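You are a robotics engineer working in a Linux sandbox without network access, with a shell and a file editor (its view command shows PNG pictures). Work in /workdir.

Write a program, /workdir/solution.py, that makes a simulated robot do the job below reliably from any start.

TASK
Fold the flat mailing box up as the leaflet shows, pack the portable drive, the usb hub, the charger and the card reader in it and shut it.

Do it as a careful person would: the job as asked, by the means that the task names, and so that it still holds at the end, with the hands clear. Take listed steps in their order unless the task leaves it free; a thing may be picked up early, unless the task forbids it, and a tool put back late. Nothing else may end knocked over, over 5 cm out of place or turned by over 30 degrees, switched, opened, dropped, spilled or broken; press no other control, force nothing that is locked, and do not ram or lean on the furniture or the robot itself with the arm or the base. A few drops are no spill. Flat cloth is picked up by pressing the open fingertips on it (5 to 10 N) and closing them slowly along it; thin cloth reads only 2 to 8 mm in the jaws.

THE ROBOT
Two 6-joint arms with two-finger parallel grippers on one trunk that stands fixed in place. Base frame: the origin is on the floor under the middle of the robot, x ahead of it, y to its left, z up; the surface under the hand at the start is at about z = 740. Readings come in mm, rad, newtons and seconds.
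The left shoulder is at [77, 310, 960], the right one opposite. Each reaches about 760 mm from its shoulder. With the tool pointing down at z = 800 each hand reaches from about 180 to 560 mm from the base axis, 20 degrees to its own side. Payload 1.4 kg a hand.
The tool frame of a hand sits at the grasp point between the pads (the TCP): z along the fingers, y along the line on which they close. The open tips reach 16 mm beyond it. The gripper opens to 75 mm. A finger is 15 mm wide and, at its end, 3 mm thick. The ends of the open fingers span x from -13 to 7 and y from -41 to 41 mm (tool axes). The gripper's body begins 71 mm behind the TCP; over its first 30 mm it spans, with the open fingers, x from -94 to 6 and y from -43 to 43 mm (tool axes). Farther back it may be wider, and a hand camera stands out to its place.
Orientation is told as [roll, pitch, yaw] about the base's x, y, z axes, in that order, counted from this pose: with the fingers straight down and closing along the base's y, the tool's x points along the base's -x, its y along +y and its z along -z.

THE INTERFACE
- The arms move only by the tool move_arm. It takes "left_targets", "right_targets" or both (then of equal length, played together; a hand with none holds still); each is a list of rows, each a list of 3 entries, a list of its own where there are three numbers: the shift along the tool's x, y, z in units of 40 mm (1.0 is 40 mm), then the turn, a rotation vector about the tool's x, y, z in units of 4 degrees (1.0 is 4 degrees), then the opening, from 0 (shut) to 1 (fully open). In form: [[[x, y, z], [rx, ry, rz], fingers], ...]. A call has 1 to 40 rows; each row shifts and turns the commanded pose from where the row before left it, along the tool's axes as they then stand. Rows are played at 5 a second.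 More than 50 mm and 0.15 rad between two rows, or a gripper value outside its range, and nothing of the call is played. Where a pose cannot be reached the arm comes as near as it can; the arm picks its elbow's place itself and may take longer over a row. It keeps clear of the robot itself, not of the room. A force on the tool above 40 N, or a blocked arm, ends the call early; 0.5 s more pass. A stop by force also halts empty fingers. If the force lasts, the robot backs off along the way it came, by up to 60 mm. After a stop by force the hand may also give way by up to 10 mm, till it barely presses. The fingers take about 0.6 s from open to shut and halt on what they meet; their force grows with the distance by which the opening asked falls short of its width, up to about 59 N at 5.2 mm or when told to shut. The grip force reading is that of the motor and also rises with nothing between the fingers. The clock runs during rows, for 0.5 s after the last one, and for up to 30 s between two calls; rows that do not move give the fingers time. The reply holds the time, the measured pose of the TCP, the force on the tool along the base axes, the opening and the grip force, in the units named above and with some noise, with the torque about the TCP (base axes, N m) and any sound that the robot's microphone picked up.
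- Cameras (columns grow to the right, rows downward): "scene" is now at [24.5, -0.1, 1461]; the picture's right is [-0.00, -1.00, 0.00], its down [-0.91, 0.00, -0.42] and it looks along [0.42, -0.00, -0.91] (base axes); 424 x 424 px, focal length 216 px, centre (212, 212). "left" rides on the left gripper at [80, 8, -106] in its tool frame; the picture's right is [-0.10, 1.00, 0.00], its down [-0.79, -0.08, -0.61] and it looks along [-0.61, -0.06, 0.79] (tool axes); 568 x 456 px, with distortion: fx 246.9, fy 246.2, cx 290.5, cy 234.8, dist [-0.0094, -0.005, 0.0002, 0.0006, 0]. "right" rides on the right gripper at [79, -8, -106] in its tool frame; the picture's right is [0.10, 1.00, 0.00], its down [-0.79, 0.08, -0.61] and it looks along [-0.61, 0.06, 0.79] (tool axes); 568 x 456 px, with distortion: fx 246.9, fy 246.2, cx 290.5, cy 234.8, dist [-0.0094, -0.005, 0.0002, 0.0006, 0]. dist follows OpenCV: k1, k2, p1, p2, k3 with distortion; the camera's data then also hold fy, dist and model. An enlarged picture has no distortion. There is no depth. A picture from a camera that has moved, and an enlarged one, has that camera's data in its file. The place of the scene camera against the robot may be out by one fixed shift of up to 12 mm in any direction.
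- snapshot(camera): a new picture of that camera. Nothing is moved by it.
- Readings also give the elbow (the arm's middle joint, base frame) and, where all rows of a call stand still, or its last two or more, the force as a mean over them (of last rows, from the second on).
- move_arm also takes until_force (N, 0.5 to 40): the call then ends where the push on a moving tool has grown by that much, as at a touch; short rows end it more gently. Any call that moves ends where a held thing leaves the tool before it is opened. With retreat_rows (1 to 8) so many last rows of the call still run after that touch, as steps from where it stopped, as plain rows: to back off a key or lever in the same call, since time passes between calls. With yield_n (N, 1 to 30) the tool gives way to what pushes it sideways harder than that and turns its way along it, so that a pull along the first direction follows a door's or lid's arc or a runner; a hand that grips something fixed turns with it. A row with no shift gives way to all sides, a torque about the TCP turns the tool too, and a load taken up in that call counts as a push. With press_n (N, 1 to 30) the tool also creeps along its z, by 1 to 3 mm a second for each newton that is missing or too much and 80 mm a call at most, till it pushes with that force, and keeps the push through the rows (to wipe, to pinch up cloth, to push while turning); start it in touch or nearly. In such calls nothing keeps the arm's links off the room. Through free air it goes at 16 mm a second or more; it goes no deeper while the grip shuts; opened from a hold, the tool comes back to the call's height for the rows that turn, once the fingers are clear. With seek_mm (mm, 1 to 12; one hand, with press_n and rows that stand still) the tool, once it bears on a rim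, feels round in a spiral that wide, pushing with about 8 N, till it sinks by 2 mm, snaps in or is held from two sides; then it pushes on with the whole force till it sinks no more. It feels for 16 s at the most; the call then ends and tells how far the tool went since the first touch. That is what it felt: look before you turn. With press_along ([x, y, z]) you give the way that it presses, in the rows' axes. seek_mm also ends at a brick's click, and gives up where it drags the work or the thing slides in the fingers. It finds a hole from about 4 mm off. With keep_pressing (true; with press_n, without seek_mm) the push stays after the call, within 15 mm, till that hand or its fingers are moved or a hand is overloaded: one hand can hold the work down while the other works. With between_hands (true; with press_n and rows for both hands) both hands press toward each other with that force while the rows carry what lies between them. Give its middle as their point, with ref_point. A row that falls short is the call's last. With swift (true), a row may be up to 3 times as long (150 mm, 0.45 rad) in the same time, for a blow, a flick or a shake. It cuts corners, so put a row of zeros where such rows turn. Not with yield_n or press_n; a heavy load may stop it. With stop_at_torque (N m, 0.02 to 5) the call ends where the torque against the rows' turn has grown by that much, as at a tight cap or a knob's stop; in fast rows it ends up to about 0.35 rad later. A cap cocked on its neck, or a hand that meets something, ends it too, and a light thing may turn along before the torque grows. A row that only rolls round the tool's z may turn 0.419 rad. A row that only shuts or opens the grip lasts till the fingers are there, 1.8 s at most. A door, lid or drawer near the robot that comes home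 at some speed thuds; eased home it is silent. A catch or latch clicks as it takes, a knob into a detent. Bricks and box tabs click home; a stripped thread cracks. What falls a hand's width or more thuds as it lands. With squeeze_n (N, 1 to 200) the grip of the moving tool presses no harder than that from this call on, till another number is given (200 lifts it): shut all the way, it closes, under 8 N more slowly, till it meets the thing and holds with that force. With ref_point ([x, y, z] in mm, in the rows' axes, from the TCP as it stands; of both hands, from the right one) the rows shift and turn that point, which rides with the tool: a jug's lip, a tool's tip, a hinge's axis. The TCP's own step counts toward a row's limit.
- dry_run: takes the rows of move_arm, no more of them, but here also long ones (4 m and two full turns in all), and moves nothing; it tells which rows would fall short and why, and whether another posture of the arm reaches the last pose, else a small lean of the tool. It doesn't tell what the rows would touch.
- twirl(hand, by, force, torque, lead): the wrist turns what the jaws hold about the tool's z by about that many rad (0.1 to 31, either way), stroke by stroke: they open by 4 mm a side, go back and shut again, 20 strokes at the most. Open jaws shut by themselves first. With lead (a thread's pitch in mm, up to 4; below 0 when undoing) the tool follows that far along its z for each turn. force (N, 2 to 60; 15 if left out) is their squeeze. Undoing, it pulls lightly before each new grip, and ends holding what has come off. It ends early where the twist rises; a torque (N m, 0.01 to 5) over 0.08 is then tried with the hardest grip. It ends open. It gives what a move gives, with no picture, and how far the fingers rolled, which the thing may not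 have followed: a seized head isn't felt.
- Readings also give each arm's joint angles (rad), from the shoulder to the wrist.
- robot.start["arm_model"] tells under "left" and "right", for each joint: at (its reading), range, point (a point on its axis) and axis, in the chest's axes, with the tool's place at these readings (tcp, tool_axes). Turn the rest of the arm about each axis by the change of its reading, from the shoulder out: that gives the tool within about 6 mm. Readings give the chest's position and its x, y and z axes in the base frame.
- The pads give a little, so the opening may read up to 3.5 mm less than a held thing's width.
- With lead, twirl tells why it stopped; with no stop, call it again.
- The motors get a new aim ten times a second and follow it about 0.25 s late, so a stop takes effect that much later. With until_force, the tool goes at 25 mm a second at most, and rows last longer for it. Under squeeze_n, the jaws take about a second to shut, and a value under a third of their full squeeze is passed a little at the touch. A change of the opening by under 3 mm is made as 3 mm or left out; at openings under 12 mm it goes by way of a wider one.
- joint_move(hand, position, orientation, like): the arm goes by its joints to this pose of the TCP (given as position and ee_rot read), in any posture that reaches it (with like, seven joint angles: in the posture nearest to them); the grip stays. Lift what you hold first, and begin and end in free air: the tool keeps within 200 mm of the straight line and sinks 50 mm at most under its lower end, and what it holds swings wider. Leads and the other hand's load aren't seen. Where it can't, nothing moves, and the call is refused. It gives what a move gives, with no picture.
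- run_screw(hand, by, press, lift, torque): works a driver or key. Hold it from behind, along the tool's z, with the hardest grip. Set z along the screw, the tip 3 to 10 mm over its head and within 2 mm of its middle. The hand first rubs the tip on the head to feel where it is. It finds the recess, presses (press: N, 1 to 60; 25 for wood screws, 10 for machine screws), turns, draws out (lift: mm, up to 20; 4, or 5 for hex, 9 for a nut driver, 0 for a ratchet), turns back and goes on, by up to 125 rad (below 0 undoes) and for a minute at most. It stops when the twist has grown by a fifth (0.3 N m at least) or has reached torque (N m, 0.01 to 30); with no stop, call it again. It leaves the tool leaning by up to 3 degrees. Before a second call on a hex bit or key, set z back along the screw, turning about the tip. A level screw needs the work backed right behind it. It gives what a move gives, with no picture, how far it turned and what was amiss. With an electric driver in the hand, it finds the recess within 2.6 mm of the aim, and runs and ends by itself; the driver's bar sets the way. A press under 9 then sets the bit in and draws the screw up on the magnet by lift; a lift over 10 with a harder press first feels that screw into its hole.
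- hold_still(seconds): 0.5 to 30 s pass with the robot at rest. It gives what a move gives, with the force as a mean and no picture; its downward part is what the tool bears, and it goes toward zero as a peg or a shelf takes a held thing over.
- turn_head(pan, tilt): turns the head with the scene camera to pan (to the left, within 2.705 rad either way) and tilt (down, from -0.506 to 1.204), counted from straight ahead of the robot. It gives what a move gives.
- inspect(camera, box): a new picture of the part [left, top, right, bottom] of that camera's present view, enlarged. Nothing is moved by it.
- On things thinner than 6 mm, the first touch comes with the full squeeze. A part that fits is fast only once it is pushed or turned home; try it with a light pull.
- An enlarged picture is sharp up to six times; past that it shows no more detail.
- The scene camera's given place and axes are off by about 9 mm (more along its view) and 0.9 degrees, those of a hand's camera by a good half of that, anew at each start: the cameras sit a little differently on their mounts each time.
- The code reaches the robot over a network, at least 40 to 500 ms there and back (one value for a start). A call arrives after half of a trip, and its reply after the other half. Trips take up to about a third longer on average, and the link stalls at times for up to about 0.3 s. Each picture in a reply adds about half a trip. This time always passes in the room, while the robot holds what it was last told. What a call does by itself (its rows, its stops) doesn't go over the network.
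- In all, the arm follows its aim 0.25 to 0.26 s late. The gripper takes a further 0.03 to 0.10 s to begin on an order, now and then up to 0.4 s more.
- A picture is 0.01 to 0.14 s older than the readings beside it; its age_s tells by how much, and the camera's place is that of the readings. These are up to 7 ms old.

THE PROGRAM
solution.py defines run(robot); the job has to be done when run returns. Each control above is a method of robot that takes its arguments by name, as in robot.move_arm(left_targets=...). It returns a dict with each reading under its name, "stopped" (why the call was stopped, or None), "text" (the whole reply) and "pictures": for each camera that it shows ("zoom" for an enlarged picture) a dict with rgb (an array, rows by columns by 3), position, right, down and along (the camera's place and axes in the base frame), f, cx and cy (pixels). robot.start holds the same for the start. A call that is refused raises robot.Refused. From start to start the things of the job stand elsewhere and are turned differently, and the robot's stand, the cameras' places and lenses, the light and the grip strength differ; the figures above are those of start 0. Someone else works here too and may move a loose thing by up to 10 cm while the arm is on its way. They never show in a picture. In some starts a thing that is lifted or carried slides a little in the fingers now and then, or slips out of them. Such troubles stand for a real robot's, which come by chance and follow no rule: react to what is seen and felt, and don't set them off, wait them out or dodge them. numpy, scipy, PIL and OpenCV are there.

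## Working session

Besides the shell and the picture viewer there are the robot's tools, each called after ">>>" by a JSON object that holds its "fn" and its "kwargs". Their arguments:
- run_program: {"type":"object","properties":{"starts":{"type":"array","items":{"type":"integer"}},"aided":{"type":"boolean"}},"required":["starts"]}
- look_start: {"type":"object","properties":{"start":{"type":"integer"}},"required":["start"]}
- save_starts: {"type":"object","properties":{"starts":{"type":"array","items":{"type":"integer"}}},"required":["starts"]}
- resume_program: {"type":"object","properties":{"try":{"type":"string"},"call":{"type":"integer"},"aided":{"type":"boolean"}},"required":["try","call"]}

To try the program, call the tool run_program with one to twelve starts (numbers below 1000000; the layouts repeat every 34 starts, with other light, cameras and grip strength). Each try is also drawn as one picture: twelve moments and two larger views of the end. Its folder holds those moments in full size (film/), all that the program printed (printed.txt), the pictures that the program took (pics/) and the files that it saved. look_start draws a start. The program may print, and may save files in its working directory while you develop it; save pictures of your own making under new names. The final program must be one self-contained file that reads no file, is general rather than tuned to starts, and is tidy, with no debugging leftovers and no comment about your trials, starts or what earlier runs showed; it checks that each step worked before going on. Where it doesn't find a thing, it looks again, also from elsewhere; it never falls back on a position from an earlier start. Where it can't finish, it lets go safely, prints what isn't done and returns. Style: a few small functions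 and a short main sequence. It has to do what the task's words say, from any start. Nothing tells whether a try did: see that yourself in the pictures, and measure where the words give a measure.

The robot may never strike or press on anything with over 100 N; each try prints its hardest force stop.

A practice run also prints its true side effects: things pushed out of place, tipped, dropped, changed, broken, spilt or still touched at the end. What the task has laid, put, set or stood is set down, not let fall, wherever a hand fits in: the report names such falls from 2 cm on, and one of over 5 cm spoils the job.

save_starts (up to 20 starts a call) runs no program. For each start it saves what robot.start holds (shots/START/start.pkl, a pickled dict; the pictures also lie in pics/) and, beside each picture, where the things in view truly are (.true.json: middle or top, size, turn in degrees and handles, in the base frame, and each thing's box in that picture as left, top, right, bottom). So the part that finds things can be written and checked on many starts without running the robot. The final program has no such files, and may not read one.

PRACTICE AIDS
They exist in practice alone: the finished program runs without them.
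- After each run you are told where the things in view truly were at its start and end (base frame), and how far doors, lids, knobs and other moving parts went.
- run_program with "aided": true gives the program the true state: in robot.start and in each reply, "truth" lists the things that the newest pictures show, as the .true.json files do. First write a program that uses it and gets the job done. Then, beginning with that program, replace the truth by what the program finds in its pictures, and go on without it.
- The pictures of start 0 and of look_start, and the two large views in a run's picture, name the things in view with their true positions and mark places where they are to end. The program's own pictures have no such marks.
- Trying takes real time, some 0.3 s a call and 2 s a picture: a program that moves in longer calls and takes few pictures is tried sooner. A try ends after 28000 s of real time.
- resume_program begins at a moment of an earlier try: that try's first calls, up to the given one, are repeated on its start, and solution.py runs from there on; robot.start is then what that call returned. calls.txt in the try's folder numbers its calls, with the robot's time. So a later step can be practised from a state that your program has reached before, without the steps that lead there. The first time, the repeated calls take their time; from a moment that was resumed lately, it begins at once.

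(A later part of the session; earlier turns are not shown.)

```bash
cd /workdir; tail -22 runs/100_start13/trace.txt | cut -c1-220; cat src/g_tray.py
```

```text
286 pinch_back_ear:1142 r[77 -89 26] lag[0 0 1] F[-1 0 0] o38.7 RBE=93 RS=80 
287 pinch_back_ear:1143 r[77 -89 71] lag[0 0 1] F[1 1 0] o38.7  
290 come_down:998 r[-115 -124 22] lag[3 1 2] F[0 0 1] o47.7  
294 turn_ear:1121 r[-119 -109 23] lag[4 2 4] F[0 -1 0] o6.2 RFE=-8 
295 turn_ear:1122 r[-65 -56 30] lag[-1 -2 3] F[0 1 0] o6.2 RFE=92 
296 turn_ear:1124 r[-101 -69 78] lag[1 -2 -1] F[0 0 0] o30.2 RFE=42 
298 come_down:998 r[-94 -82 28] lag[2 2 2] F[-1 -1 1] o36.2  
299 turn_ear:1121 r[-83 -74 30] lag[1 1 2] F[0 0 1] o6.4 RFE=63 
300 turn_ear:1122 r[-34 -90 28] lag[-2 4 1] F[-2 0 1] o5.4 RFE=152 RS=78 @391,-57,1 
301 turn_ear:1124 r[-71 -70 77] lag[-1 -1 0] F[1 0 -1] o30.2 RFE=79 
302 release_wall:1031 l[9 103 80] lag[1 1 -2] F[0 0 0] o30.0  
304 t560 LOOK q0.71 [388.5 -56.2   0.9] true-[ 2.5 -0.8  0.1] RFE=82(79) RBE=88(93) RS=80(79) 0.5s
folding the front wall up: a hand cannot reach
308 t564 LOOK q0.70 [388.8 -56.5   1. ] true-[ 2.2 -0.5  0. ] FW=-4(nan) 0.2s
folding the front wall up: a hand cannot reach
312 t568 LOOK q0.70 [388.8 -56.5   1. ] true-[ 2.2 -0.5  0. ] FW=-4(nan) 0.1s
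folding the front wall up: a hand cannot reach
316 t573 LOOK q0.70 [388.8 -56.5   1. ] true-[ 2.2 -0.5  0. ] FW=-4(nan) 0.1s
folding the front wall up: a hand cannot reach
320 t577 LOOK q0.70 [388.8 -56.5   1. ] true-[ 2.2 -0.5  0. ] FW=-4(nan) 0.1s
ENDED GiveUp('folding the front wall up') [('plan', 6), ('fold_tray', 1783), ('ensure', 1760)]
end t=577 calls=320 real=942 cpu=34
# ------------------------------------------------------------------------------------ steps 2 to 6
# Card springs back by about half of what it is folded, so every crease is folded well past its goal.

def side_is_up(box, side):
    return box.folds['side', side] > 68


def pry_side(rig, side, height):
    """Push on a flat side wall's cut edge and lift it by friction, so that a finger fits under it."""
    inward, held = -side * V, rig.aim(-side).F

    def edge(angle, push, lift):
        up, normal = wall_axes(side, angle)
        return dict(p=vec(0, side * SIDE_WALL, height) + 45 * up, F=lift * normal - push * up)

    rig.move_both({side: [edge(0, 13, -3)], -side: [dict(F=held - 6.5 * inward)]}, force_step=2)
    rig.move(side, edge(0, 13, 0), edge(10, 13, 3), *[edge(angle, 13, 5) for angle in (20, 30, 40, 48)],
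             step=1.5, force_step=1, slack=99)
    rig.move_both({side: [edge(35, 3, 1), dict(p=(0, side * 155, 20), F=NO_FORCE)], -side: [dict(F=held)]},
                  step=8, force_step=3)


def fold_side(rig, side):
    """One hand holds the base down; the other gets under the side wall and folds it right over."""
    def under(angle, force, radius=36, inwards=0):
        up, normal = wall_axes(side, angle)
        return dict(p=vec(0, side * (SIDE_WALL + 2 * up[2]), CARD / 2 - 3 * normal[2]) + radius * up,
                    F=force * normal - inwards * up)

    hold_down(rig, -side, (0, -side * 58, CARD), 22, 15, -10)
    finger = Aim((0, side * 155, 0), leaning(side, -2, 0), at=(0, -2 * side, 16))
    height = touch_table(rig, side, finger, -side * 8 * V)
    if rig.box.folds['side', side] > 20:
        rig.move(side, dict(F=-side * 5 * V - 2 * UP), slack=99)
    if side * rig.tip(side)[1] > 134:
        pry_side(rig, side, height)
    low = rig.first_reachable(side, (finger.but(p=(0, side * 155, height + 2 + pitch / 10), R=leaning(side, 30, pitch))
                                     for pitch in range(0, 26, 5)))
    rig.move(side, low, dict(p=low.p - side * 10 * V, F=-side * 3 * V), step=6)
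    rig.move(side, under(20, 4, 41, 4), under(30, 4, 40, 4), under(45, 5, 38, 2), under(60, 5),
             dict(under(70, 4), R=leaning(side, 20, 0)), step=5)
    rig.move(side, *[under(angle, 4) for angle in range(80, 131, 10)], under(140, 8), under(150, 15),
             under(164, 22), step=8)
    rig.move(side, under(130, 2), under(110, 0), (0, side * 110, 70), step=12, force_step=4)
    lift_off(rig, -side)
    rig.box.folds |= {('side', side): 83, ('front ear', side): -36, ('back ear', side): -36}


def turn_ear(rig, side, end, start, flipped=False):
    """Take an ear between the nearly shut fingers and turn it as far as the wrist goes; tell where it rests."""
    up, inward = wall_axes(side, 82)
    axis, crease = np.cross(end * U, inward), vec(68.2 * end, side * SIDE_WALL, CARD / 2) + 26 * up
    radius, pitch = (35, -18) if flipped else (35, -10) if end > 0 else (47, 0)

    def fork(angle, opening, force=0, ahead=0):
        axes = tool(side * 8, pitch * np.clip((110 - angle) / 70, 0, 1), 180 * flipped)
        return Aim(crease + rot(axis, angle) @ U * end * radius + inward * np.clip(angle / 10 - 10, 0, 5),
                   rot(axis, angle + ahead) @ axes, opening, force * rot(axis, angle) @ inward, (3, 0, 16))

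    def loose(angle, opening):
        return rig.first_reachable(side, (fork(angle, opening, 0, ahead) for ahead in range(0, 33, 3)), 45)

    come_down(rig, side, loose(start, 36 if flipped else 48), 45)
    angles = [angle for angle in np.arange(start + 25, 161, 5) if rig.can(side, fork(angle, 6, 1.5))]
    if not angles:
        raise Trouble('the wrist cannot turn the ear')
    rig.move(side, loose(start + 5, 24), loose(start + 12, 12), loose(start + 20, 6), turn=7)
    rig.move(side, *[fork(angle, 6, 1.5) for angle in angles], turn=7)
    rest = 0.57 * (angles[-1] - 10)
    rig.move(side, *[loose(angle, 6) for angle in np.linspace(angles[-1], rest, 6)], dict(g=30),
             loose(rest, 30).shifted(45 * UP), turn=8)
    return rest


def pinch_back_ear(rig, side):
    """Pinch a back ear flat against its side wall."""
    up, inward = wall_axes(side, 85)

    def jaws(angle, outside, shut=False):
        c, s = cos_sin(angle)
        gap = 34 * s + outside + CARD
        return Aim(vec(68.2 + 34 * c, side * SIDE_WALL, CARD / 2) + 24 * up + inward * (gap / 2 - outside - 1.3),
                   leaning(side, 5, -8), 0 if shut else gap, at=(6.5, 0, 16))

    come_down(rig, side, jaws(55, 12), 40)
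    rig.move(side, jaws(70, 10), jaws(90, 8), jaws(110, 5), jaws(130, 2), jaws(145, 0), jaws(160, 0),
             *[jaws(175, 0, True)] * 4, step=8)
    rig.move(side, jaws(160, 2), jaws(145, 3), *[jaws(angle, 4) for angle in (130, 110, 90, 75)], step=10)
    rig.move(side, rig.aim(side).p + 45 * UP)


def ear_is_in(box, name, side):
    return box.folds[name, side] > 70


def fold_ears(rig, side):
    """One hand holds the box by its wall; the other folds the ears of the opposite wall in."""
    folds = rig.box.folds
    grip_wall(rig, -side, side_grip(-side, 10), 3)
    if not ear_is_in(rig.box, 'back ear', side):
        if folds['back ear', side] < 60:
            turn_ear(rig, side, 1, max(folds['back ear', side] - 5, -22))
        pinch_back_ear(rig, side)
        folds['back ear', side] = 90
    if not ear_is_in(rig.box, 'front ear', side):
        if folds['front ear', side] < 28:
            folds['front ear', side] = turn_ear(rig, side, -1, max(folds['front ear', side] - 5, -22))
        folds['front ear', side] = turn_ear(rig, side, -1, folds['front ear', side], flipped=True)
    release_wall(rig, -side)


def on_flap(end, first, second, radius, v=0, hinge=48):
    """A point of the front (-1) or back (1) panels, bent at the base and at a second crease; the normal there."""
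    (c1, s1), (c2, s2), beyond = cos_sin(first), cos_sin(first + second), radius - hinge
    return vec(end * (71.6 + hinge * c1 + beyond * c2), v, CARD / 2 + hinge * s1 + beyond * s2), vec(-end * s2, 0, c2)


def raise_front(rig):
    """Hold the box by a side wall and stand it up on its front panels, so that the table folds them."""
    grip, crease = side_grip(LEFT, 0, 84, 19, 17), vec(-71.6, 0, CARD / 2)

    def tipped(angle, slope, share, force):
        """The base and the front panels at these angles to the table, a share of the way out from the robot."""
        turned, ahead = rot(V, -angle), share * (460 - rig.box.place[0]) - 94
        point = crease + ahead * U + 94 * rot(V, -slope) @ U + turned @ (grip.p - crease)
        return Aim(point + 4 * (force < 0) * UP, turned @ grip.R, 0, -force * UP)

    grip_wall(rig, LEFT, grip)
    rig.move(LEFT, *[tipped(45 * k, 45 * k, k * k, -0.4) for k in np.linspace(0.1, 1, 10)])
    rig.move(LEFT, *[tipped(45 + 43 * k, 45 - 45 * k, 1, min(12 * k, 2 + 3 * k)) for k in np.linspace(0, 1, 12)])
    rig.move(LEFT, tipped(70, 0, 1, 3), tipped(55, 0, 1, 1), *[tipped(40 * k, 0, k, -0.4) for k in np.linspace(1, 0, 6)],
             grip.but(g=0))
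    release_wall(rig, LEFT)
    rig.box.folds['front'] = 42


def is_rolled(box):
    return box.folds['front'] > 72 and box.folds['top'] + box.folds['inner'] > 150


def on_inner_wall(front, bend, opening, force=NO_FORCE):
    point, normal = on_flap(-1, front, bend, 87, -70)
    return Aim(point - 2.8 * normal, tool(yaw=90), opening, force, (0, -opening / 2 - 1.5, 16))


def lead_inner_wall(rig, most):
    """Lead the inner wall round the top of the front wall, unless that takes over so many N."""
    top, force, goal = vec(-69, -70, RIM), 4, None
    for _ in range(20):
        u, _, z = rig.tip(RIGHT) - top
        angle = (np.degrees(np.arctan2(u, z)) + 90) % 360 - 90
        rig.box.folds |= dict(front=52, top=min(angle / 2, 40), inner=max(angle - 85, 0))
        if goal:
            force = np.clip(force + (goal - angle - 3) * 0.2, 4, 12)
        if angle > 142 or (angle < 100 and force > most):
            break
        goal = angle + 12
        c, s = cos_sin(goal)
        c2, s2 = cos_sin(max(angle + 6 + np.interp(angle, [60, 110], [8, 0]), 45))
        radius = np.interp(goal, [90, 130, 175], [37, 36, 34])
        rig.move(RIGHT, dict(p=top + radius * vec(s, 0, c), F=force * vec(c2, 0, -s2)), step=4)
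    return angle > 142


def roll_inner_wall(rig):
    """With open jaws astride the front wall, roll the inner wall into the box.

    Where the ears get pushed in and prop it up, the hand eases off so that they spring back.
    """
    folds = rig.box.folds
    front, bend = min(folds['front'], 62), folds['top'] + folds['inner']
    opening, off = (50, 12 * UP) if bend > 70 else (0, -16 * U)
    come_down(rig, RIGHT, on_inner_wall(front, bend, opening).shifted(off), 40)
    rig.move(RIGHT, on_inner_wall(front + 10, bend, opening, (1, 0, -opening / 25)), step=6)
    for most in (7, 9, 11, 12, 12, 12):
        rig.move(RIGHT, on_inner_wall(76, bend + 5, max(opening, 30), (2, 0, -bend / 30)),
                 on_inner_wall(86, bend + 12, 50, (2.5, 0, -0.5 - min(bend / 16, 4))), step=6)
        if lead_inner_wall(rig, most):
            return
        bend = folds['top'] + folds['inner']
        rig.move(RIGHT, on_inner_wall(84, bend + 15, 50, (1.5, 0, -2)), on_inner_wall(62, bend, 30), step=8)
    raise Trouble('the inner wall does not come down')


def squeeze_double_wall(rig):
    rig.move(RIGHT, dict(p=(-46, -70, 7), F=(-2.5, 0, -5)), dict(p=(-46, -70, 6), F=(-5, 0, 0)), step=3)
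    for opening in (40, 32):
        rig.move(RIGHT, dict(p=(-46, -70, 6), g=opening, at=(0, -opening / 2 - 1.5, 16)), step=3)
    for _ in range(3):
        middle = -73 + min(rig.opening(RIGHT), 24) / 2
        rig.move(RIGHT, dict(p=(middle, -70, 7), g=0, at=TIP, F=NO_FORCE), step=3, squeeze_n=200)
    rig.box.folds |= dict(top=52, inner=62)


def roll_front(rig):
    """One hand rolls the inner wall over and squeezes it upright; the other presses till its tabs click."""
    rig.clicks = 0
    hold_down(rig, LEFT, (42, 12, CARD), 24, 27, 0)
    roll_inner_wall(rig)
    squeeze_double_wall(rig)
    rig.move(LEFT, dict(F=NO_FORCE), (30, 58, 12), (22, 115, 80), force_step=5)
    hold_down(rig, LEFT, (-67, 77, RIM + 4), 28, 28, 5)
    for tries, squeeze in enumerate((20, 12, 8) + (200, 20, 12, 8, 4) * 2):
        if tries < 3 or rig.clicks < 2:
            rig.move(RIGHT, dict(F=-5 * UP), dict(F=-15 * UP), squeeze_n=squeeze)
    rig.move_both({RIGHT: [dict(F=NO_FORCE)], LEFT: [dict(F=NO_FORCE), (-67, 90, 90)]}, force_step=5)
    rig.park(LEFT)
    rig.move(RIGHT, *[dict(g=19)] * 3, squeeze_n=200)
    rig.move(RIGHT, *[dict(g=45 if rig.clicks else 75)] * 3, rig.aim(RIGHT).p + 70 * UP)
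    if rig.clicks:
        walls = ['front', 'top', 'inner', *itertools.product(('side', 'front ear'), HANDS)]
        rig.box.folds |= dict.fromkeys(walls, 90)


def raise_back(rig):
    """One hand tips the tray, so that a finger of the other gets under the lid and lifts the back wall."""
    beside = rig.first_reachable(RIGHT, (Aim((176.6, -150, 8), leaning(RIGHT, 45, -pitch))
                                         for pitch in range(5, 30, 4)))

    def under(angle, force, behind):
        point, normal = on_flap(1, angle, min(angle / 3, 6), 105, -110, 45)
        return beside.but(p=point - behind * normal, F=force * normal)

    grip_wall(rig, LEFT, side_grip(LEFT, -30, 90))
    grip = rig.aim(LEFT)
    rig.move(LEFT, dict(p=grip.p + 34 * UP, F=0.6 * UP))
    come_down(rig, RIGHT, beside, 60)
    rig.move(RIGHT, beside.shifted(38 * V), step=10)
    rig.move_both({LEFT: [grip, dict(F=-8 * UP)], RIGHT: [under(8, 1.5, 0)]}, step=6)
    rig.move(RIGHT, *[under(angle, 2.4, np.interp(angle, [0, 45, 90], [18, 16, 8]))
                      for angle in range(17, 99, 9)], step=10)
    rig.move(RIGHT, under(80, 1.5, 16), under(60, 0.5, 16), under(45, 0, 16), under(32, 0, 16),
             under(32, 0, 16).shifted(-48 * V), step=15)
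    release_wall(rig, LEFT)
    rig.box.folds |= dict(back=38, lid=2)
```

```bash
cd /workdir && cat src/b_arm.py src/f_hold.py
```

```text
# ------------------------------------------------------------------------------------ the arms

LOW = vec(-2.5, -1.536, 0.45, -1.536, -1.536, -2.059)
HIGH = vec(2.5, 2.059, 3.054, 1.536, 1.536, 2.059)
STIFFNESS = vec(80, 80, 80, 10, 10, 10) * 1000
FRICTION = np.radians([0.25, 0.7, 0.5, 0.35, 0.35, 0.3])
LINKS = (((20, 0, 0), V, 0), ((0, 0, 264), V, -90), ((245, 0, 60), V, -90),
         ((0, 0, -74), U, 0), ((0, 0, 0), UP, 0))
WRIST = vec(-44, 0, -166.3)
SHOULDER_PLATE = (163, 843)
# Likely size of an arm's errors: joint zeros, base shift and turn, camera shift and turn, sag.
ERROR_SIZE = np.r_[2, 2, 2, 6, 6, 6, 30, 30, 30, 1, 1, 1, 5, 5, 6, 0.8, 0.8, 0.8,
                   0.01, 0.15, 0.3, 1, 1, 1]


@lru_cache(maxsize=64)
def hand_balls(opening):
    """Balls (x, y, z, radius in tool axes) that outline the fingers, their body and the camera."""
    finger = [(x, opening / 2 + 1.5 + 0.1 * back, 15 - back, 2.5 + 0.1 * back)
              for back in range(0, 81, 10) for x in np.linspace(4, -5 - back, 2 + back // 15)]
    body = [(x, y, -80, 9) for x in np.linspace(-86, -2, 6) for y in (7, 22, 37)]
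    half = np.array(finger + body)
    return np.r_[half, half * [1, -1, 1, 1], [(82, 0, -108, 25), (45, 0, -130, 12)]]


class Arm:
    """Kinematics of one arm, the errors of its readings, and what it was last told."""

    def __init__(self, side, start):
        self.side, self.name = side, HANDS[side]
        self.base = vec(*start['chest position']) + vec(60, 300 * side, 0)
        self.errors = np.zeros(len(ERROR_SIZE))
        self.mount = View(start['pictures'][self.name]).pose_in(*self.read(start))
        self.take_up(start, start[self.name + '_opening'])

    def read(self, reply):
        axes = Rotation.from_euler('xyz', reply[self.name + '_ee_rot']).as_matrix() @ DOWN
        return vec(*reply[self.name + '_position']), axes

    def take_up(self, reply, opening):
        """Go on from the measured pose."""
        self.told = (*self.read(reply), min(opening, 75))
        self.rest_at(self.joints(*self.read(reply)))

    def rest_at(self, joints):
        p, axes = self.true_pose(joints)
        self.aim = Aim(p + axes @ TIP, axes, self.told[2])
        self.last, self.drag = joints, np.zeros(6)

    def chain(self, joints):
        """Tool place, tool axes, joint points and joint axes."""
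        p, turned = self.base, rot(UP, np.degrees(joints[0]))
        points, axes = [p], [UP]
        for (offset, axis, zero), angle in zip(LINKS, np.degrees(joints[1:])):
            p = p + turned @ offset
            points.append(p)
            axes.append(turned @ axis)
            turned = turned @ rot(axis, angle + zero)
        return p + turned @ WRIST, turned @ DOWN, np.array(points), np.array(axes)

    def joints(self, p, axes):
        """Joint angles for a tool pose; beyond reach the elbow comes out past its end."""
        wrist = p - axes @ DOWN @ WRIST - self.base
        swing = np.arctan2(wrist[1], wrist[0])
        hand = rot(UP, -np.degrees(swing)) @ axes @ DOWN
        pitch = np.arctan2(hand[0, 2], hand[2, 2])
        x, z = np.hypot(*wrist[:2]) - 20 + 74 * np.sin(pitch), wrist[2] + 74 * np.cos(pitch)
        upper, fore = 264, np.hypot(245, 60)
        bend = np.arccos(np.clip((x * x + z * z - upper ** 2 - fore ** 2) / (2 * upper * fore), -1, 1))
        lift = np.arctan2(x, z) - np.arctan2(fore * np.sin(bend), upper + fore * np.cos(bend))
        elbow = bend + np.arctan2(60, 245)
        return vec(swing, lift, elbow, pitch - lift - elbow + np.pi,
                   np.arcsin(np.clip(-hand[1, 2], -1, 1)), np.arctan2(hand[1, 0], hand[1, 1]))

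    def load(self, joints):
        """Gravity's torque on each joint (N m), less its usual value."""
        p, hand, points, axes = self.chain(joints)
        middles = [*(points[1:4] + points[2:5]) / 2, points[4] + 10 * hand[:, 2],
                   p + hand @ vec(-30, 0, -95)]
        levers = np.array(middles)[:, None] - points
        torques = (axes[:, 0] * levers[..., 1] - axes[:, 1] * levers[..., 0]) * np.tri(5, 6, 1)
        return -9.81e-3 * vec(1.4, 1.0, 0.45, 0.4, 0.75) @ torques - vec(0, 10, 5, 0, 0, 0)

    def true_pose(self, joints, errors=None, load=None):
        """Where the tool really is when the motors read these angles."""
        errors = self.errors if errors is None else errors
        load = self.load(joints) if load is None else load
        p, axes = self.chain(joints + np.radians(errors[:6] + errors[18:] * load))[:2]
        middle, skew = vec(400, 0, TABLE), rot(errors[9:12])
        return middle + skew @ (p - middle) + errors[6:9], skew @ axes

    def true_mount(self, errors=None):
        errors = self.errors if errors is None else errors
        return self.mount[0] + errors[12:15], rot(errors[15:18]) @ self.mount[1]

    def true_camera(self, joints, errors=None, load=None):
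        (p, axes), (at, looks) = self.true_pose(joints, errors, load), self.true_mount(errors)
        return p + axes @ at, axes @ looks

    def solve(self, aim):
        """Motor angles that put the hand at an aim, and how far beyond them its force lies."""
        middle, skew = vec(400, 0, TABLE), rot(self.errors[9:12])
        p = middle + skew.T @ (aim.p - aim.R @ aim.at - middle - self.errors[6:9])
        true = self.joints(p, skew.T @ aim.R)
        joints = true - np.radians(self.errors[:6] + self.errors[18:] * self.load(true))
        p, hand, points, axes = self.chain(joints)
        give = np.cross(axes, p + hand @ aim.at - points) @ aim.F / STIFFNESS
        room = min(np.min([joints - LOW, HIGH - joints, joints + give - LOW, HIGH - joints - give]),
                   true[2] - LOW[2])
        return joints, give, room

    def can(self, aim, spare=0.06, gap=0):
        """Whether the joints reach an aim with the hand a gap clear of the robot's shoulder plate."""
        joints, give, room = self.solve(aim)
        if room < spare:
            return False
        (p, axes), balls = self.chain(joints + give)[:2], hand_balls(aim.g)
        x, _, z = (p + balls[:, :3] @ axes.T).T - balls[:, 3] - gap
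        return not np.any((x < SHOULDER_PLATE[0]) & (z < SHOULDER_PLATE[1]))

    def commands(self, way):
        """Poses to tell for a row of aims, making up for the joints' softness and friction."""
        solved = [self.solve(aim) for aim in way]
        if min(room for _, _, room in solved) < 0.02:
            raise Trouble(f'the {self.name} hand cannot reach')
        poses = []
        for aim, (joints, give, _) in zip(way, solved):
            self.drag = np.clip(self.drag + 4 * (joints - self.last), -FRICTION, FRICTION)
            self.last, self.aim = joints, aim
            poses.append((*self.chain(joints + give + self.drag)[:2], aim.g))
        return poses

    def swing(self, joints, opening):
        """Poses to tell for going straight by the joints."""
        start = self.joints(*self.told[:2])
        travel = norm(self.chain(joints)[0] - self.told[0])
        count = int(max(np.abs(joints - start).max() / 0.08, travel / 38)) + 1
        return [(*self.chain(start + (joints - start) * (k + 1) / count)[:2], opening)
                for k in range(count)]

    def rows(self, poses, step=48, turn=8.4):
        """Rows of move_arm through poses, each with the pose that it ends in."""
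        rows, (p, axes, _) = [], self.told
        for goal, goal_axes, opening in poses:
            for aim in interpolate(Aim(p, axes), [Aim(goal, goal_axes)], step, turn):
                row = [(axes.T @ (aim.p - p) / 40).tolist(), (turn_between(axes, aim.R) / 4).tolist(),
                       float(np.clip(opening / 75, 0, 1))]
                p, axes = aim.p, aim.R
                rows.append((row, (p, axes, opening)))
        return rows


# ------------------------------------------------------------------------------------ holding the box

SIDE_WALL = 101.6
RIM = 46.3


def leaning(side, lean, pitch, turn=0):
    """Axes of a hand that leans out to its own side, for a box that is turned by -turn."""
    return rot(UP, turn) @ tool(side * lean, pitch)


def reach_over(rig, side, point, force, lean, pitch, turn=0):
    """Bring the shut fingers over a point, tilted otherwise if need be; give the aim that presses on it."""
    tilts = [leaning(side, *tilt, turn) for more in range(0, 21, 2)
             for tilt in ((lean + more, pitch - more), (lean, pitch + more))]
    corners = [TIP + np.clip(-10 * axes[2], -1, 1) * [7, 2.5, 0] for axes in tilts]
    aim = rig.first_reachable(side, [Aim(point, axes, 0, -force * UP, at) for axes, at in zip(tilts, corners)])
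    rig.swing({side: aim.but(p=(*aim.p[:2], 64), F=NO_FORCE)})
    return aim


def hold_down(rig, side, *how):
    aim = reach_over(rig, side, *how)
    rig.move(side, aim.but(p=aim.p + 9 * UP, F=NO_FORCE))
    rig.move(side, aim.but(F=NO_FORCE), aim, step=10, force_step=4)


def lift_off(rig, side):
    rig.move(side, dict(F=NO_FORCE), vec(*rig.aim(side).p[:2], 80), force_step=5)


def come_down(rig, side, aim, height=50):
    rig.swing({side: aim.shifted(height * UP)})
    rig.move(side, aim, slack=10)


def touch_table(rig, side, aim, slide):
    """Set the shut fingers on the table and draw them a little along it; tell the height felt."""
    come_down(rig, side, aim.shifted(10 * UP), 60)
    rig.move(side, aim.p + 6 * UP, aim.p, dict(F=-4 * UP), aim.p + slide, step=2.5, force_step=1.4)
    return rig.tip(side)[2]


def wall_axes(side, angle):
    """The way up a side wall, and the way square to it into the box."""
    c, s = cos_sin(angle)
    return vec(0, side * c, s), vec(0, -side * s, c)


def side_grip(side, u=0, angle=84, height=22, pitch=-8):
    point = vec(u, side * SIDE_WALL, CARD / 2) + height * wall_axes(side, angle)[0]
    return Aim(point, leaning(side, 90 - angle, pitch), 38)


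FRONT_GRIP = Aim((-68, -15, 28), tool(-24, yaw=90), 34)


def grip_wall(rig, side, aim, force=0):
    come_down(rig, side, aim)
    rig.move(side, dict(g=0))
    if not 1 < rig.opening(side) < 12:
        raise Trouble('the fingers missed the wall')
    rig.move(side, dict(F=-force * UP))


def release_wall(rig, side):
    rig.move(side, dict(F=NO_FORCE), *[dict(g=30)] * 3, rig.aim(side).p + 55 * UP)


def way_between(places):
    """Places of the box in small steps."""
    counts = [int(max(norm((b - a)[:2]) / 12, abs(b - a)[2] / 4.5)) + 2 for a, b in zip(places, places[1:])]
    return np.concatenate([np.linspace(a, b, n)[1:] for a, b, n in zip(places, places[1:], counts)])


def slide_box(rig, *goals):
    """Take the box by a wall that stands and slide it over the table."""
    way = way_between([rig.box.place, *map(np.array, goals)])
    grips = [(RIGHT, FRONT_GRIP)] if is_rolled(rig.box) else []
    grips += [(side, side_grip(side, u)) for u in (0, -30, 30) for side in HANDS if side_is_up(rig.box, side)]
    for side, grip in grips:
        if rig.can(side, grip, grip.shifted(50 * UP)) and all(rig.arms[side].can(grip.out_of(x)) for x in way):
            grip_wall(rig, side, grip)
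            rig.play({side: rig.arms[side].commands([grip.but(g=0).out_of(place) for place in way])})
            rig.box.place = way[-1]
            release_wall(rig, side)
            return
    raise Trouble('no hand can slide the box')
```

```bash
cd /workdir && tail -42 runs/100_start14/trace.txt | cut -c1-200; cat src/i_lid.py
```

```text
661 fold_flap:1639 l[184 -3 31] lag[-1 3 1] F[-1 -1 2]  
662 fold_flap:1640 l[180 -5 6] lag[3 5 -4] F[-2 -1 7] r[277 -2 6] lag[4 2 -3] F[0 0 -2] L=4 LF=8 BW=-0 
663 fold_flap:1642 l[176 -8 -4] lag[7 8 6] F[-2 -1 23] r[278 -2 6] lag[3 2 -2] F[1 -1 -4] L=0 LF=21 
664 sweep:1623 r[260 -1 22] lag[5 1 -10] F[7 2 -1] LF=61 
665 sweep:1623 r[258 -1 23] lag[-3 1 2] F[6 0 -2] LF=67 
666 sweep:1623 r[251 -1 26] lag[0 1 1] F[7 0 -1] LF=85 
667 sweep:1623 r[245 -1 25] lag[-1 1 2] F[6 1 0] LF=101 
668 fold_flap:1655 r[303 1 69] lag[-1 -1 1] F[0 0 0] LF=50 
669 lift_off:993 l[183 1 84] lag[0 -1 -4] F[1 0 -1] BW=4 
671 t1090 LOOK q0.82 [379.2  60.5 -88.8] true-[ 1.8 -1.5 -1.2] LF=58(50) BW=4(nan) 0.3s
673 hold_down:988 l[-72 -1 54] lag[4 1 2] F[0 1 1]  
674 hold_down:989 l[-72 0 47] lag[4 0 0] F[-2 -1 14]  
676 come_down:998 r[296 -3 7] lag[0 3 1] F[0 0 1]  
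677 swing_lid_over:1701 r[230 0 7] lag[-2 0 1] F[2 2 -1] LF=53 
678 swing_lid_over:1702 r[12 -1 149] lag[2 1 1] F[1 -1 1] LF=50 L=29 
679 swing_lid_over:1704 r[5 0 84] lag[5 0 0] F[-1 -1 3] L=61 BW=91 
680 swing_lid_over:1705 l[-127 4 126] lag[2 -4 -1] F[0 0 0]  
681 shut_lid:1712 l[-27 0 108] lag[0 0 1] F[0 0 0] o41.1  
682 shut_lid:1713 l[-35 0 98] lag[6 0 5] F[2 1 0] o41.1 r[18 -4 90] lag[-3 4 3] F[-2 1 -1] L=65 
683 shut_lid:1715 r[82 -1 34] lag[-1 1 1] F[0 0 0]  
684 shut_lid:1719 l[-33 0 98] lag[6 0 5] F[0 1 1] o38.4 r[70 3 36] lag[3 -3 -1] F[2 0 1] LF=53 
685 shut_lid:1719 l[-30 -1 98] lag[3 1 3] F[-2 1 2] o35.4 r[69 3 36] lag[2 -3 -1] F[4 1 2] LF=72 
686 shut_lid:1719 l[-28 -1 97] lag[3 1 4] F[-4 1 1] o32.7 r[68 2 36] lag[1 -2 -1] F[7 1 1] LF=89 
687 shut_lid:1719 l[-27 -2 97] lag[1 2 3] F[-5 -1 3] o30.0 r[67 3 36] lag[0 -3 -1] F[8 0 1] LF=108 L=66 
688 shut_lid:1719 l[-27 -2 96] lag[0 2 2] F[-5 1 2] o30.0 r[66 3 37] lag[2 -3 -2] F[7 2 0] LF=117 
689 shut_lid:1719 l[-29 -1 86] lag[0 1 5] F[-5 2 1] o30.0 r[65 2 36] lag[2 -2 -1] F[8 0 1] LF=122 L=72 @382,62,-90 
690 shut_lid:1719 l[-30 -1 85] lag[-1 1 0] F[-5 0 2] o30.0 r[66 3 36] lag[2 -3 -1] F[7 0 2]  
691 shut_lid:1719 l[-32 -1 79] lag[-2 1 0] F[-5 1 2] o30.0 r[66 3 36] lag[2 -3 -1] F[7 0 2] L=77 rea:331,91,11,y91 
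692 shut_lid:1719 l[-33 -2 74] lag[-3 2 0] F[-3 -1 1] o29.7 r[66 3 36] lag[2 -3 -1] F[5 1 0] LF=118 
693 shut_lid:1719 l[-33 -2 72] lag[-4 2 -4] F[-2 -1 1] o33.3 r[66 2 35] lag[3 -2 0] F[2 0 0] LF=115 dri:421,37,11,y89 hub:421,93,12,y-91,t180 cha:329,35,13,y-90 
694 shut_lid:1724 l[-37 -1 71] lag[-5 1 -3] F[2 -1 3] o33.3 r[76 0 34] lag[0 0 1] F[0 0 0] @381,63,-91 
   TROUBLE in play: stopped in row 8 (left hand): the held thing left the tool; the commanded pose is now the measured one
695 shut_lid:1725 r[-9 0 64] lag[0 0 0] F[0 0 2] LF=112 L=80 GAP27 stopped in row 8 (left hand): the held thing left the tool; the commanded pose is now the measured one
shutting the lid: stopped in row 8 (left hand): the held thing left the tool; the commanded pose is now the measured one
696 let_go:729 l[-84 -2 156] lag[36 1 -97] F[1 -1 0] o45.0 L=82 LF=91 BW=86 RBE=89 LBE=90 @381,68,-90 dri:420,42,11,y90 hub:420,99,12,y-91,t180 cha:328,40,13,y-90 rea:330,97,11,y91 
698 let_go:729 r[13 -3 167] lag[-22 4 -103] F[-1 1 -1]  
701 t1144 LOOK q0.49 [349.8  95.8  -0.3] true-[ 31.2 -27.8 -89.7] BW=92(nan) L=9(nan) 1.6s
702 t1144 LOOK q0.39 [350.   92.2  -0. ] true-[ 31.  -24.2 -90. ] BW=91(nan) L=10(nan) 0.8s
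703 t1144 LOOK q0.47 [348.8  39.8  -0.3] true-[ 32.2  28.2 -89.7] BW=92(nan) L=8(nan) 0.6s
704 t1144 LOOK q0.32 [349.8  42.    0.5] true-[ 31.2  26.  -90.5] BW=92(nan) L=9(nan) 0.7s
ENDED GiveUp('finding the box') [('plan', 8), ('shut_box', 1800), ('ensure', 1758), ('attempt', 782), ('look', 73), ('look', 768)]
end t=1144 calls=704 real=1887 cpu=73
# ------------------------------------------------------------------------------------ steps 7 and 8

LID_HINGE = vec(71.6, 0, 46.6)


def lay_lid_back(rig):
    """Hold the tray by its front wall and press the lid down, so that its flaps can be folded on the table."""
    def on_lid(angle, force, above=0):
        point, normal = on_flap(1, angle, 0, 115, -70)
        return Aim(point + (CARD / 2 + above) * normal, leaning(RIGHT, 15, -25), 0, -force * normal)

    now = rig.box.folds['back'] + 0.6 * rig.box.folds['lid']
    hold_down(rig, LEFT, (-68, 60, RIM + 1), 8, 20, 3)
    rig.swing({RIGHT: on_lid(now + 15, 0, 20)})
    rig.move(RIGHT, *[on_lid(angle, np.clip((now + 3 - angle) / 6, 0, 2.5)) for angle in np.arange(now + 6, 9, -10)],
             on_lid(4, 3), step=10)
    rig.move(RIGHT, on_lid(10, 0), on_lid(25, 0), on_lid(40, 0), step=15, force_step=4)
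    lift_off(rig, LEFT)
    rig.box.folds |= dict(back=13, lid=0)


def sweep(rig, side, crease, inward, axes, force, rest, end):
    """Drive the fingertips round a crease from outside, with as much force as the card turns out to need.

    The push leans towards the crease, which keeps the fingers from slipping over the flap's edge.
    """
    goal, more, radius = None, 0, 26.5
    for _ in range(20):
        off = rig.tip(side) - 0.8 * rig.aim(side).F * [1, 1, 0] - crease
        angle, distance = np.degrees(np.arctan2(off[2], -off @ inward)), np.hypot(off[2], off @ inward)
        if angle > end - 3:
            return
        if goal:
            more = np.clip(0.8 * more + (goal - angle - 4) * 0.08, -1.5, 7)
        goal = min(angle + 16, end + 1)
        size = (force + np.interp(angle, [20, 45], [1.8, 0])) * np.clip(goal / max(rest, 1) - 1, 0.15, 1) + more
        (c, s), (c2, s2) = cos_sin(goal), cos_sin(max(angle + np.interp(angle, [35, 75], [9, 25]), 45))
        push = size * (s2 * inward + c2 * UP) + np.clip((radius - distance) * 0.3, -2, 2) * (s2 * UP - c2 * inward)
        rig.move(side, dict(p=crease + radius * (s * UP - c * inward) + 0.8 * push * [1, 1, 0], F=push, R=axes(goal)),
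                 step=6, force_step=4, slack=40)
    raise Trouble('the flap does not fold')


def fold_flap(rig, side, name, crease, holder, pitch, force, end, turn=0):
    """Slip a finger under a flap of the lid, press the lid on the table and sweep the flap up and over."""
    inward, folded = rot(UP, turn) @ V * -side, rig.box.folds[name] > 20

    def axes(angle):
        return leaning(side, np.interp(angle, [40, 110], [45, 25]), pitch, turn)

    hold = reach_over(rig, -side, *holder, turn)
    beside = Aim(crease - 52 * inward + 3 * UP, axes(0), at=(3, 0, 16))
    low = crease + (touch_table(rig, side, beside, NO_FORCE) + 1.5) * UP
    rig.move(side, dict(p=low - 50 * inward, F=NO_FORCE), low - 30 * inward, step=8, force_step=4)
    rig.move(-side, hold.but(p=hold.p + 30 * UP, F=NO_FORCE))
    rig.move_both({-side: [hold.but(F=-3 * UP)], side: [dict(F=(0.7 * inward + 1.5 * UP) * (not folded))]},
                  step=5, force_step=4)
    rig.move_both({-side: [hold], side: [dict(F=(2 * inward + 3 * UP) * (not folded))]}, force_step=4)
    crease = crease + inward * np.clip((rig.tip(-side) - hold.p) @ inward * 0.7, -5, 5)
    if folded:
        c, s = cos_sin(min(rig.box.folds[name], end) - 12)
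        rig.move(side, dict(p=crease + 27 * (s * UP - c * inward), F=0.7 * inward), step=6)
    sweep(rig, side, crease + UP * CARD / 2, inward, axes, force, rig.box.folds[name] * folded, end)
    if end > 110:
        rig.move(side, dict(p=crease + 27 * inward + 7 * UP, F=-22 * UP), step=4, force_step=3)
        away = [dict(p=crease + 23 * inward + 18 * UP, F=-3 * UP), dict(p=crease + 8 * inward + 32 * UP, F=NO_FORCE),
                crease - 8 * inward + 70 * UP]
    else:
        away = [dict(p=crease - 22 * inward + 20 * UP, F=NO_FORCE), crease - 45 * inward + 22 * UP,
                crease - 55 * inward + 70 * UP]
    rig.move(side, *away, step=12, force_step=5)
    lift_off(rig, -side)
    rig.box.folds[name] = 0.6 * (160 if end > 110 else end)


def fold_wing(rig, side):
    fold_flap(rig, side, ('wing', side), vec(190, 97 * side, 0), ((180, -45 * side, 2), 15, 20, -28), -16, 4.8, 140)


def fold_tuck(rig):
    """The tuck is folded only half way: its spring is what later holds the lid shut."""
    fold_flap(rig, RIGHT, 'tuck', vec(251, 0, 0), ((183, 0, 2), 21, 35, -5), -5, 6.2, 85, turn=90)


def behind_lid(angle, force, behind=0, radius=118, lean=45):
    """The right fingertips on the lid's outer face; the angle counts the back wall's fold and the lid's."""
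    back = np.interp(angle, [0, 20, 98], [0, 14, 90])
    point, normal = on_flap(1, back, angle - back, 45.3 + radius, 0, 45.3)
    return Aim(point - (CARD / 2 + behind) * normal, leaning(RIGHT, lean, -5, 90), 0, force * normal, (3, 0, 16))


def astride_tuck(slope, tuck, share=1):
    """One left finger on the lid, which slopes up by so much, and the other on the tuck."""
    (c, s), (c2, s2) = cos_sin(slope), cos_sin(tuck)
    along, down = vec(-c, 0, s), vec(-s, 0, -c)
    along_tuck, outward = c2 * along + s2 * down, s2 * along - c2 * down
    on_lid = LID_HINGE + 115 * along - 1.3 * down
    across = LID_HINGE + 134 * along + 27 * along_tuck + 1.3 * outward - on_lid
    push = share * 7.4 * np.clip((tuck - 52) / 50, 0, 1)
    force = share * max(0.3, (0.28 - push * (0.027 + 0.134 * c2)) / 0.115) * down - push * outward
    y = across / norm(across)
    z = y * y[2] - UP
    axes = np.c_[np.cross(y, z) / norm(z), y, z / norm(z)]
    return Aim(on_lid + 0.8 * force * [1, 1, 0], axes, norm(across) - 1.5, force, (0, -norm(across) / 2 - 0.75, 16))


def behind_back_wall(force, out=0, height=35):
    return Aim((73 + out - 0.8 * force, 0, height), leaning(RIGHT, 30, -5, 90), 0, -force * U, (0, 2.5, 16))


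def swing_lid_over(rig):
    """The left hand holds the front wall down while the right brings the lid over the tray."""
    now = max(0, lid_angle(rig.box) - 20)
    hold_down(rig, LEFT, (-68, 0, RIM + 1), 10, 35, -5, 90)
    beyond, under = (behind_lid(now, 0, -8 * (now < 5), radius) for radius in (179, 111))
    come_down(rig, RIGHT, beyond, 70)
    rig.move(RIGHT, under, step=15)
    rig.move(RIGHT, *[behind_lid(angle, np.interp(angle, [85, 100], [2, 2.8]), np.interp(angle, [0, 45, 70], [10, 5, 0]))
                      for angle in np.arange(now + 20, 121, 10)], behind_lid(120, 2.8), step=12)
    rig.move(RIGHT, behind_lid(130, 3, 0, 105, 40), behind_lid(140, 3.6, 0, 85, 40), behind_lid(150, 4, 0, 72, 40), step=8)
    rig.move(LEFT, dict(F=NO_FORCE), dict(p=(-105, 0, 64), at=TIP), (-125, 0, 125), force_step=5)


def shut_lid(rig):
    """The left hand takes the lid over and steers the tuck in, while the right keeps the box from sliding."""
    swing_lid_over(rig)
    over = astride_tuck(30, 50, 0)
    rig.move(LEFT, over.shifted(20 * UP), over.shifted(4 * UP))
    rig.move_both({LEFT: [astride_tuck(30, 52, 0.5), astride_tuck(29, 54)],
                   RIGHT: [behind_lid(150, 2, 0, 72, 40), behind_lid(150, 0, 10, 72, 40)]})
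    rig.move(RIGHT, (50, 0, 110), behind_back_wall(0, 15, 70), behind_back_wall(0, 8))
    ease = np.zeros(3)
    for slope, tuck in ((29, 65), (28, 78), (28, 90), (27, 101), (26, 103), (22, 103), (19, 101), (16, 101), (13, 97), (10, 92)):
        aim = astride_tuck(slope, tuck)
        rig.move_both({LEFT: [aim.but(F=aim.F + ease)], RIGHT: [behind_back_wall(aim.F[0] + ease[0])]},
                      step=4, force_step=1, slack=14)
        lag = {side: rig.aim(side).p - rig.tip(side) for side in HANDS}
        ease = np.clip(ease + vec(0.15 * (lag[LEFT] - lag[RIGHT])[0], 0, 0.1 * lag[LEFT][2]), -2, 2)
    slack = aim.but(p=aim.p - 0.8 * aim.F * [1, 1, 0], F=-1.5 * UP)
    rig.move_both({LEFT: [slack], RIGHT: [behind_back_wall(0, 3)]}, step=4, force_step=2)
    rig.move(RIGHT, behind_back_wall(0, 15, 70), behind_lid(168, 0, 10, 85, 30), behind_lid(170, 3, 0, 85, 30))
    rig.move(LEFT, dict(F=NO_FORCE), slack.p + vec(-40, 0, 20), (-150, 0, 120))
    press_lid_home(rig, 12)


def press_lid_home(rig, force):
    rig.move(RIGHT, behind_lid(175, 6, 0, 85, 30), behind_lid(180, 8, 0, 85, 30), dict(F=-force * UP), step=6)
    lift_off(rig, RIGHT)
    rig.box.folds |= dict(back=88, lid=92, tuck=85)


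def lid_angle(box):
    return box.folds['back'] + box.folds['lid']


def close_box(rig):
    """Shut the lid; one whose tuck is in already needs only a firmer press."""
    if lid_angle(rig.box) < 160:
        shut_lid(rig)
    else:
        come_down(rig, RIGHT, behind_lid(165, 0, 10, 85, 30))
        press_lid_home(rig, 18)
```

View /workdir/runs/100_start14/film.png

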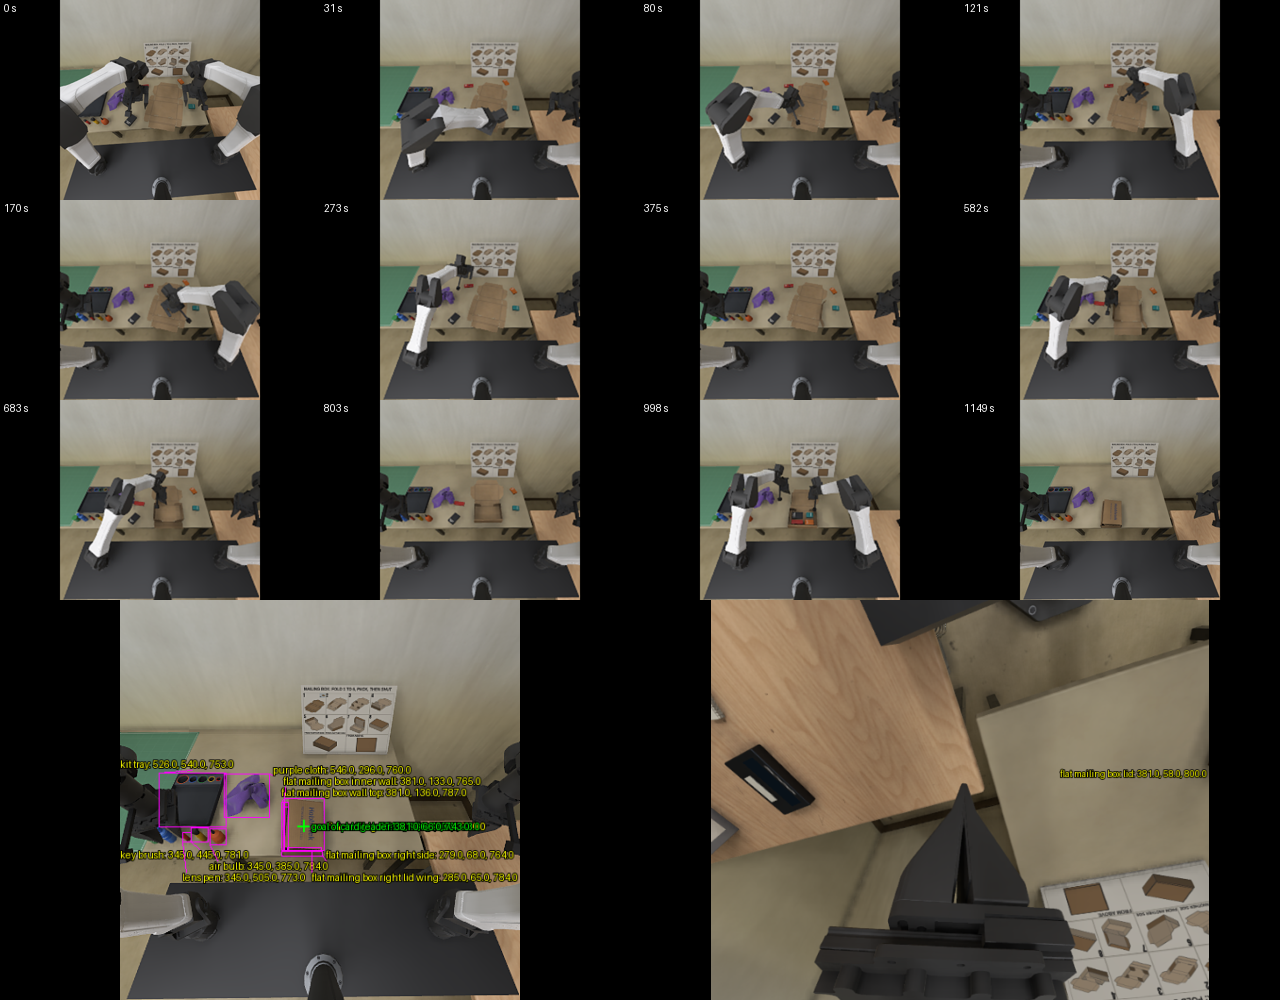

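```bash
cd /workdir && grep -n -E "hub|TROUBLE|draw|carry|let_go" runs/100_start14/trace.txt | head -70 | cut -c1-190
```

```text
1:2 park:717 @426,-61,-14 dri:348,201,8,y-127 hub:674,106,9,y-175 cha:433,-282,10,y-6 rea:714,-245,8,y114 
7:144 HOVER usb hub q0.50 [675. 113.  96.] d[ 1.  -1.  -4.5] err[2 3 0]
12:149 HOVER usb hub q0.50 [675. 113.  96.] d[ 1.  -1.  -4.5] err[2 3 0]
15:154 HOVER usb hub q0.57 [673.5 111.   99. ] d[-1.5 -2.   3. ] err[0 1 3]
16:155 draw:1507 l[204 223 27] lag[0 0 1] F[-2 1 0]  
17:   TROUBLE in play: stopped in row 6 (left hand): the arm was blocked (hand on something outside); the commanded pose is now the measured one
18:156 draw:1508 l[216 222 27] lag[0 0 0] F[1 0 -1]   stopped in row 6 (left hand): the arm was blocked (hand on something outside); the commanded pose is now the measured one
19:moving the usb hub: stopped in row 6 (left hand): the arm was blocked (hand on something outside); the commanded pose is now the measured one
20:157 let_go:729 l[174 224 113] lag[41 -2 -86] F[-1 -1 -1]  
23:164 HOVER usb hub q0.50 [675.  113.5  96. ] d[ 1.  -0.5 -4.5] err[2 4 0]
27:170 draw:1507 r[326 -109 26] lag[1 1 0] F[-3 0 1]  
28:171 draw:1508 r[323 -110 12] lag[4 2 4] F[0 1 7]  
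29:172 draw:1509 r[235 -199 12] lag[5 9 4] F[1 1 10] rea:612,-298,8,y114 
30:173 draw:1510 r[240 -191 106] lag[0 1 0] F[1 1 0]  
33:178 HOVER usb hub q0.50 [675.  113.5  96. ] d[ 1.  -0.5 -4.5] err[2 4 0]
36:183 HOVER usb hub q0.55 [672.5 111.5  99. ] d[-2.5 -2.   3. ] err[-1  2  3]
37:184 draw:1507 l[203 223 28] lag[1 1 0] F[1 0 0]  
38:   TROUBLE in play: stopped in row 6 (left hand): the arm was blocked (hand on something outside); the commanded pose is now the measured one
39:185 draw:1508 l[218 223 27] lag[0 0 0] F[2 -1 -1]   stopped in row 6 (left hand): the arm was blocked (hand on something outside); the commanded pose is now the measured one
40:moving the usb hub: stopped in row 6 (left hand): the arm was blocked (hand on something outside); the commanded pose is now the measured one
41:186 let_go:729 l[174 225 116] lag[44 -2 -89] F[-2 0 -1]  
44:193 HOVER usb hub q0.50 [675.  113.5  96. ] d[ 1.  -0.5 -4.5] err[2 4 0]
47:198 HOVER usb hub q0.55 [673.  111.5  99.8] d[-2.  -2.   3.8] err[0 2 4]
48:199 draw:1507 l[202 223 29] lag[3 1 -1] F[0 1 1]  
49:   TROUBLE in play: stopped in row 6 (left hand): the arm was blocked (hand on something outside); the commanded pose is now the measured one
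50:200 draw:1508 l[214 222 27] lag[0 0 0] F[1 -1 0]   stopped in row 6 (left hand): the arm was blocked (hand on something outside); the commanded pose is now the measured one
51:moving the usb hub: stopped in row 6 (left hand): the arm was blocked (hand on something outside); the commanded pose is now the measured one
52:201 let_go:729 l[172 224 114] lag[41 -2 -87] F[-2 0 -1]  
55:208 HOVER usb hub q0.50 [674.  113.5  96. ] d[ 0.  -0.5 -4.5] err[2 4 0]
58:213 HOVER usb hub q0.57 [671.5 110.5 100.5] d[-2.5 -3.   4.5] err[-1  1  5]
59:214 draw:1507 l[204 223 28] lag[-1 0 0] F[0 0 0]  
60:   TROUBLE in play: stopped in row 6 (left hand): the arm was blocked (hand on something outside); the commanded pose is now the measured one
61:215 draw:1508 l[216 221 27] lag[0 0 0] F[0 0 0]   stopped in row 6 (left hand): the arm was blocked (hand on something outside); the commanded pose is now the measured one
62:moving the usb hub: stopped in row 6 (left hand): the arm was blocked (hand on something outside); the commanded pose is now the measured one
63:216 let_go:729 l[174 225 114] lag[42 -4 -87] F[-2 0 0]  
66:223 HOVER usb hub q0.50 [674.  113.5  96. ] d[ 0.  -0.5 -4.5] err[2 4 0]
83:244 HOVER usb hub q0.50 [674.  113.5  96. ] d[ 0.  -0.5 -4.5] err[2 4 0]
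86:249 HOVER usb hub q0.58 [671.5 111.5 100.5] d[-2.5 -2.   4.5] err[-1  2  5]
87:250 draw:1507 l[203 221 29] lag[1 2 -1] F[-2 0 0]  
88:   TROUBLE in play: stopped in row 6 (left hand): the arm was blocked (hand on something outside); the commanded pose is now the measured one
89:251 draw:1508 l[210 223 26] lag[0 0 0] F[1 0 0]   stopped in row 6 (left hand): the arm was blocked (hand on something outside); the commanded pose is now the measured one
90:moving the usb hub: stopped in row 6 (left hand): the arm was blocked (hand on something outside); the commanded pose is now the measured one
91:252 let_go:729 l[169 226 115] lag[40 -3 -89] F[0 0 -1]  
94:259 HOVER usb hub q0.49 [673.5 114.   95.2] d[-0.5  0.  -5.2] err[ 2  3 -1]
97:264 HOVER usb hub q0.57 [671.  111.5 100.5] d[-2.5 -2.5  5.2] err[0 1 5]
98:265 draw:1507 l[204 224 29] lag[-1 -1 -1] F[-1 0 2]  
99:   TROUBLE in play: stopped in row 6 (left hand): the arm was blocked (hand on something outside); the commanded pose is now the measured one
100:266 draw:1508 l[214 223 26] lag[0 0 0] F[1 0 0]   stopped in row 6 (left hand): the arm was blocked (hand on something outside); the commanded pose is now the measured one
101:moving the usb hub: stopped in row 6 (left hand): the arm was blocked (hand on something outside); the commanded pose is now the measured one
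102:267 let_go:729 l[174 227 115] lag[40 -4 -89] F[-1 0 -1]  
105:274 HOVER usb hub q0.50 [673.  114.   97.5] d[-1.  0. -3.] err[2 3 2]
108:279 HOVER usb hub q0.56 [673.  112.   97.5] d[ 0. -2.  0.] err[2 1 2]
109:280 draw:1507 l[201 220 26] lag[1 4 2] F[0 0 0]  
110:281 draw:1508 l[202 221 16] lag[0 2 2] F[-4 0 9]  
111:282 draw:1509 l[71 259 0] lag[17 -1 18] F[5 -2 5] hub:595,142,9,y-9,t180 
112:283 draw:1510 l[88 258 107] lag[0 0 1] F[-1 0 -2]  
115:288 HOVER usb hub q0.47 [594.  147.5  80.2] d[ 0. -1.  0.] err[ 0  2 -2]
118:293 HOVER usb hub q0.65 [594.5 146.   82.5] d[ 0.5 -1.5  2.2] err[0 0 1]
119:294 draw:1507 l[117 238 28] lag[1 -1 0] F[-1 0 0]  
120:295 draw:1508 l[115 238 18] lag[3 0 0] F[0 0 10]  
121:296 draw:1509 l[-7 244 18] lag[5 -2 0] F[4 0 9] hub:481,175,9,y-9,t180 
122:297 draw:1510 l[0 245 109] lag[-3 -3 -1] F[1 -1 -1]  
125:302 HOVER usb hub q0.52 [479.  180.   79.5] d[ 0.  0. -3.] err
135:315 HOVER usb hub q0.52 [479.  180.   79.5] d[ 0.  0. -3.] err
152:336 HOVER usb hub q0.52 [479.  180.   79.5] d[ 0.  0. -3.] err
256:472 HOVER usb hub q0.52 [479.  180.   79.5] d[ 0.  0. -3.] err
271:491 HOVER usb hub q0.52 [479.  180.   79.5] d[ 0.  0. -3.] err
275:498 carry:1469 l[-40 255 34] lag[1 0 0] F[-1 0 2] o75.0  
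276:499 carry:1470 l[-41 256 2] lag[1 -1 2] F[0 0 4] o75.0  
277:500 carry:1471 l[-41 256 2] lag[1 -1 2] F[1 -1 3] o53.7  
```

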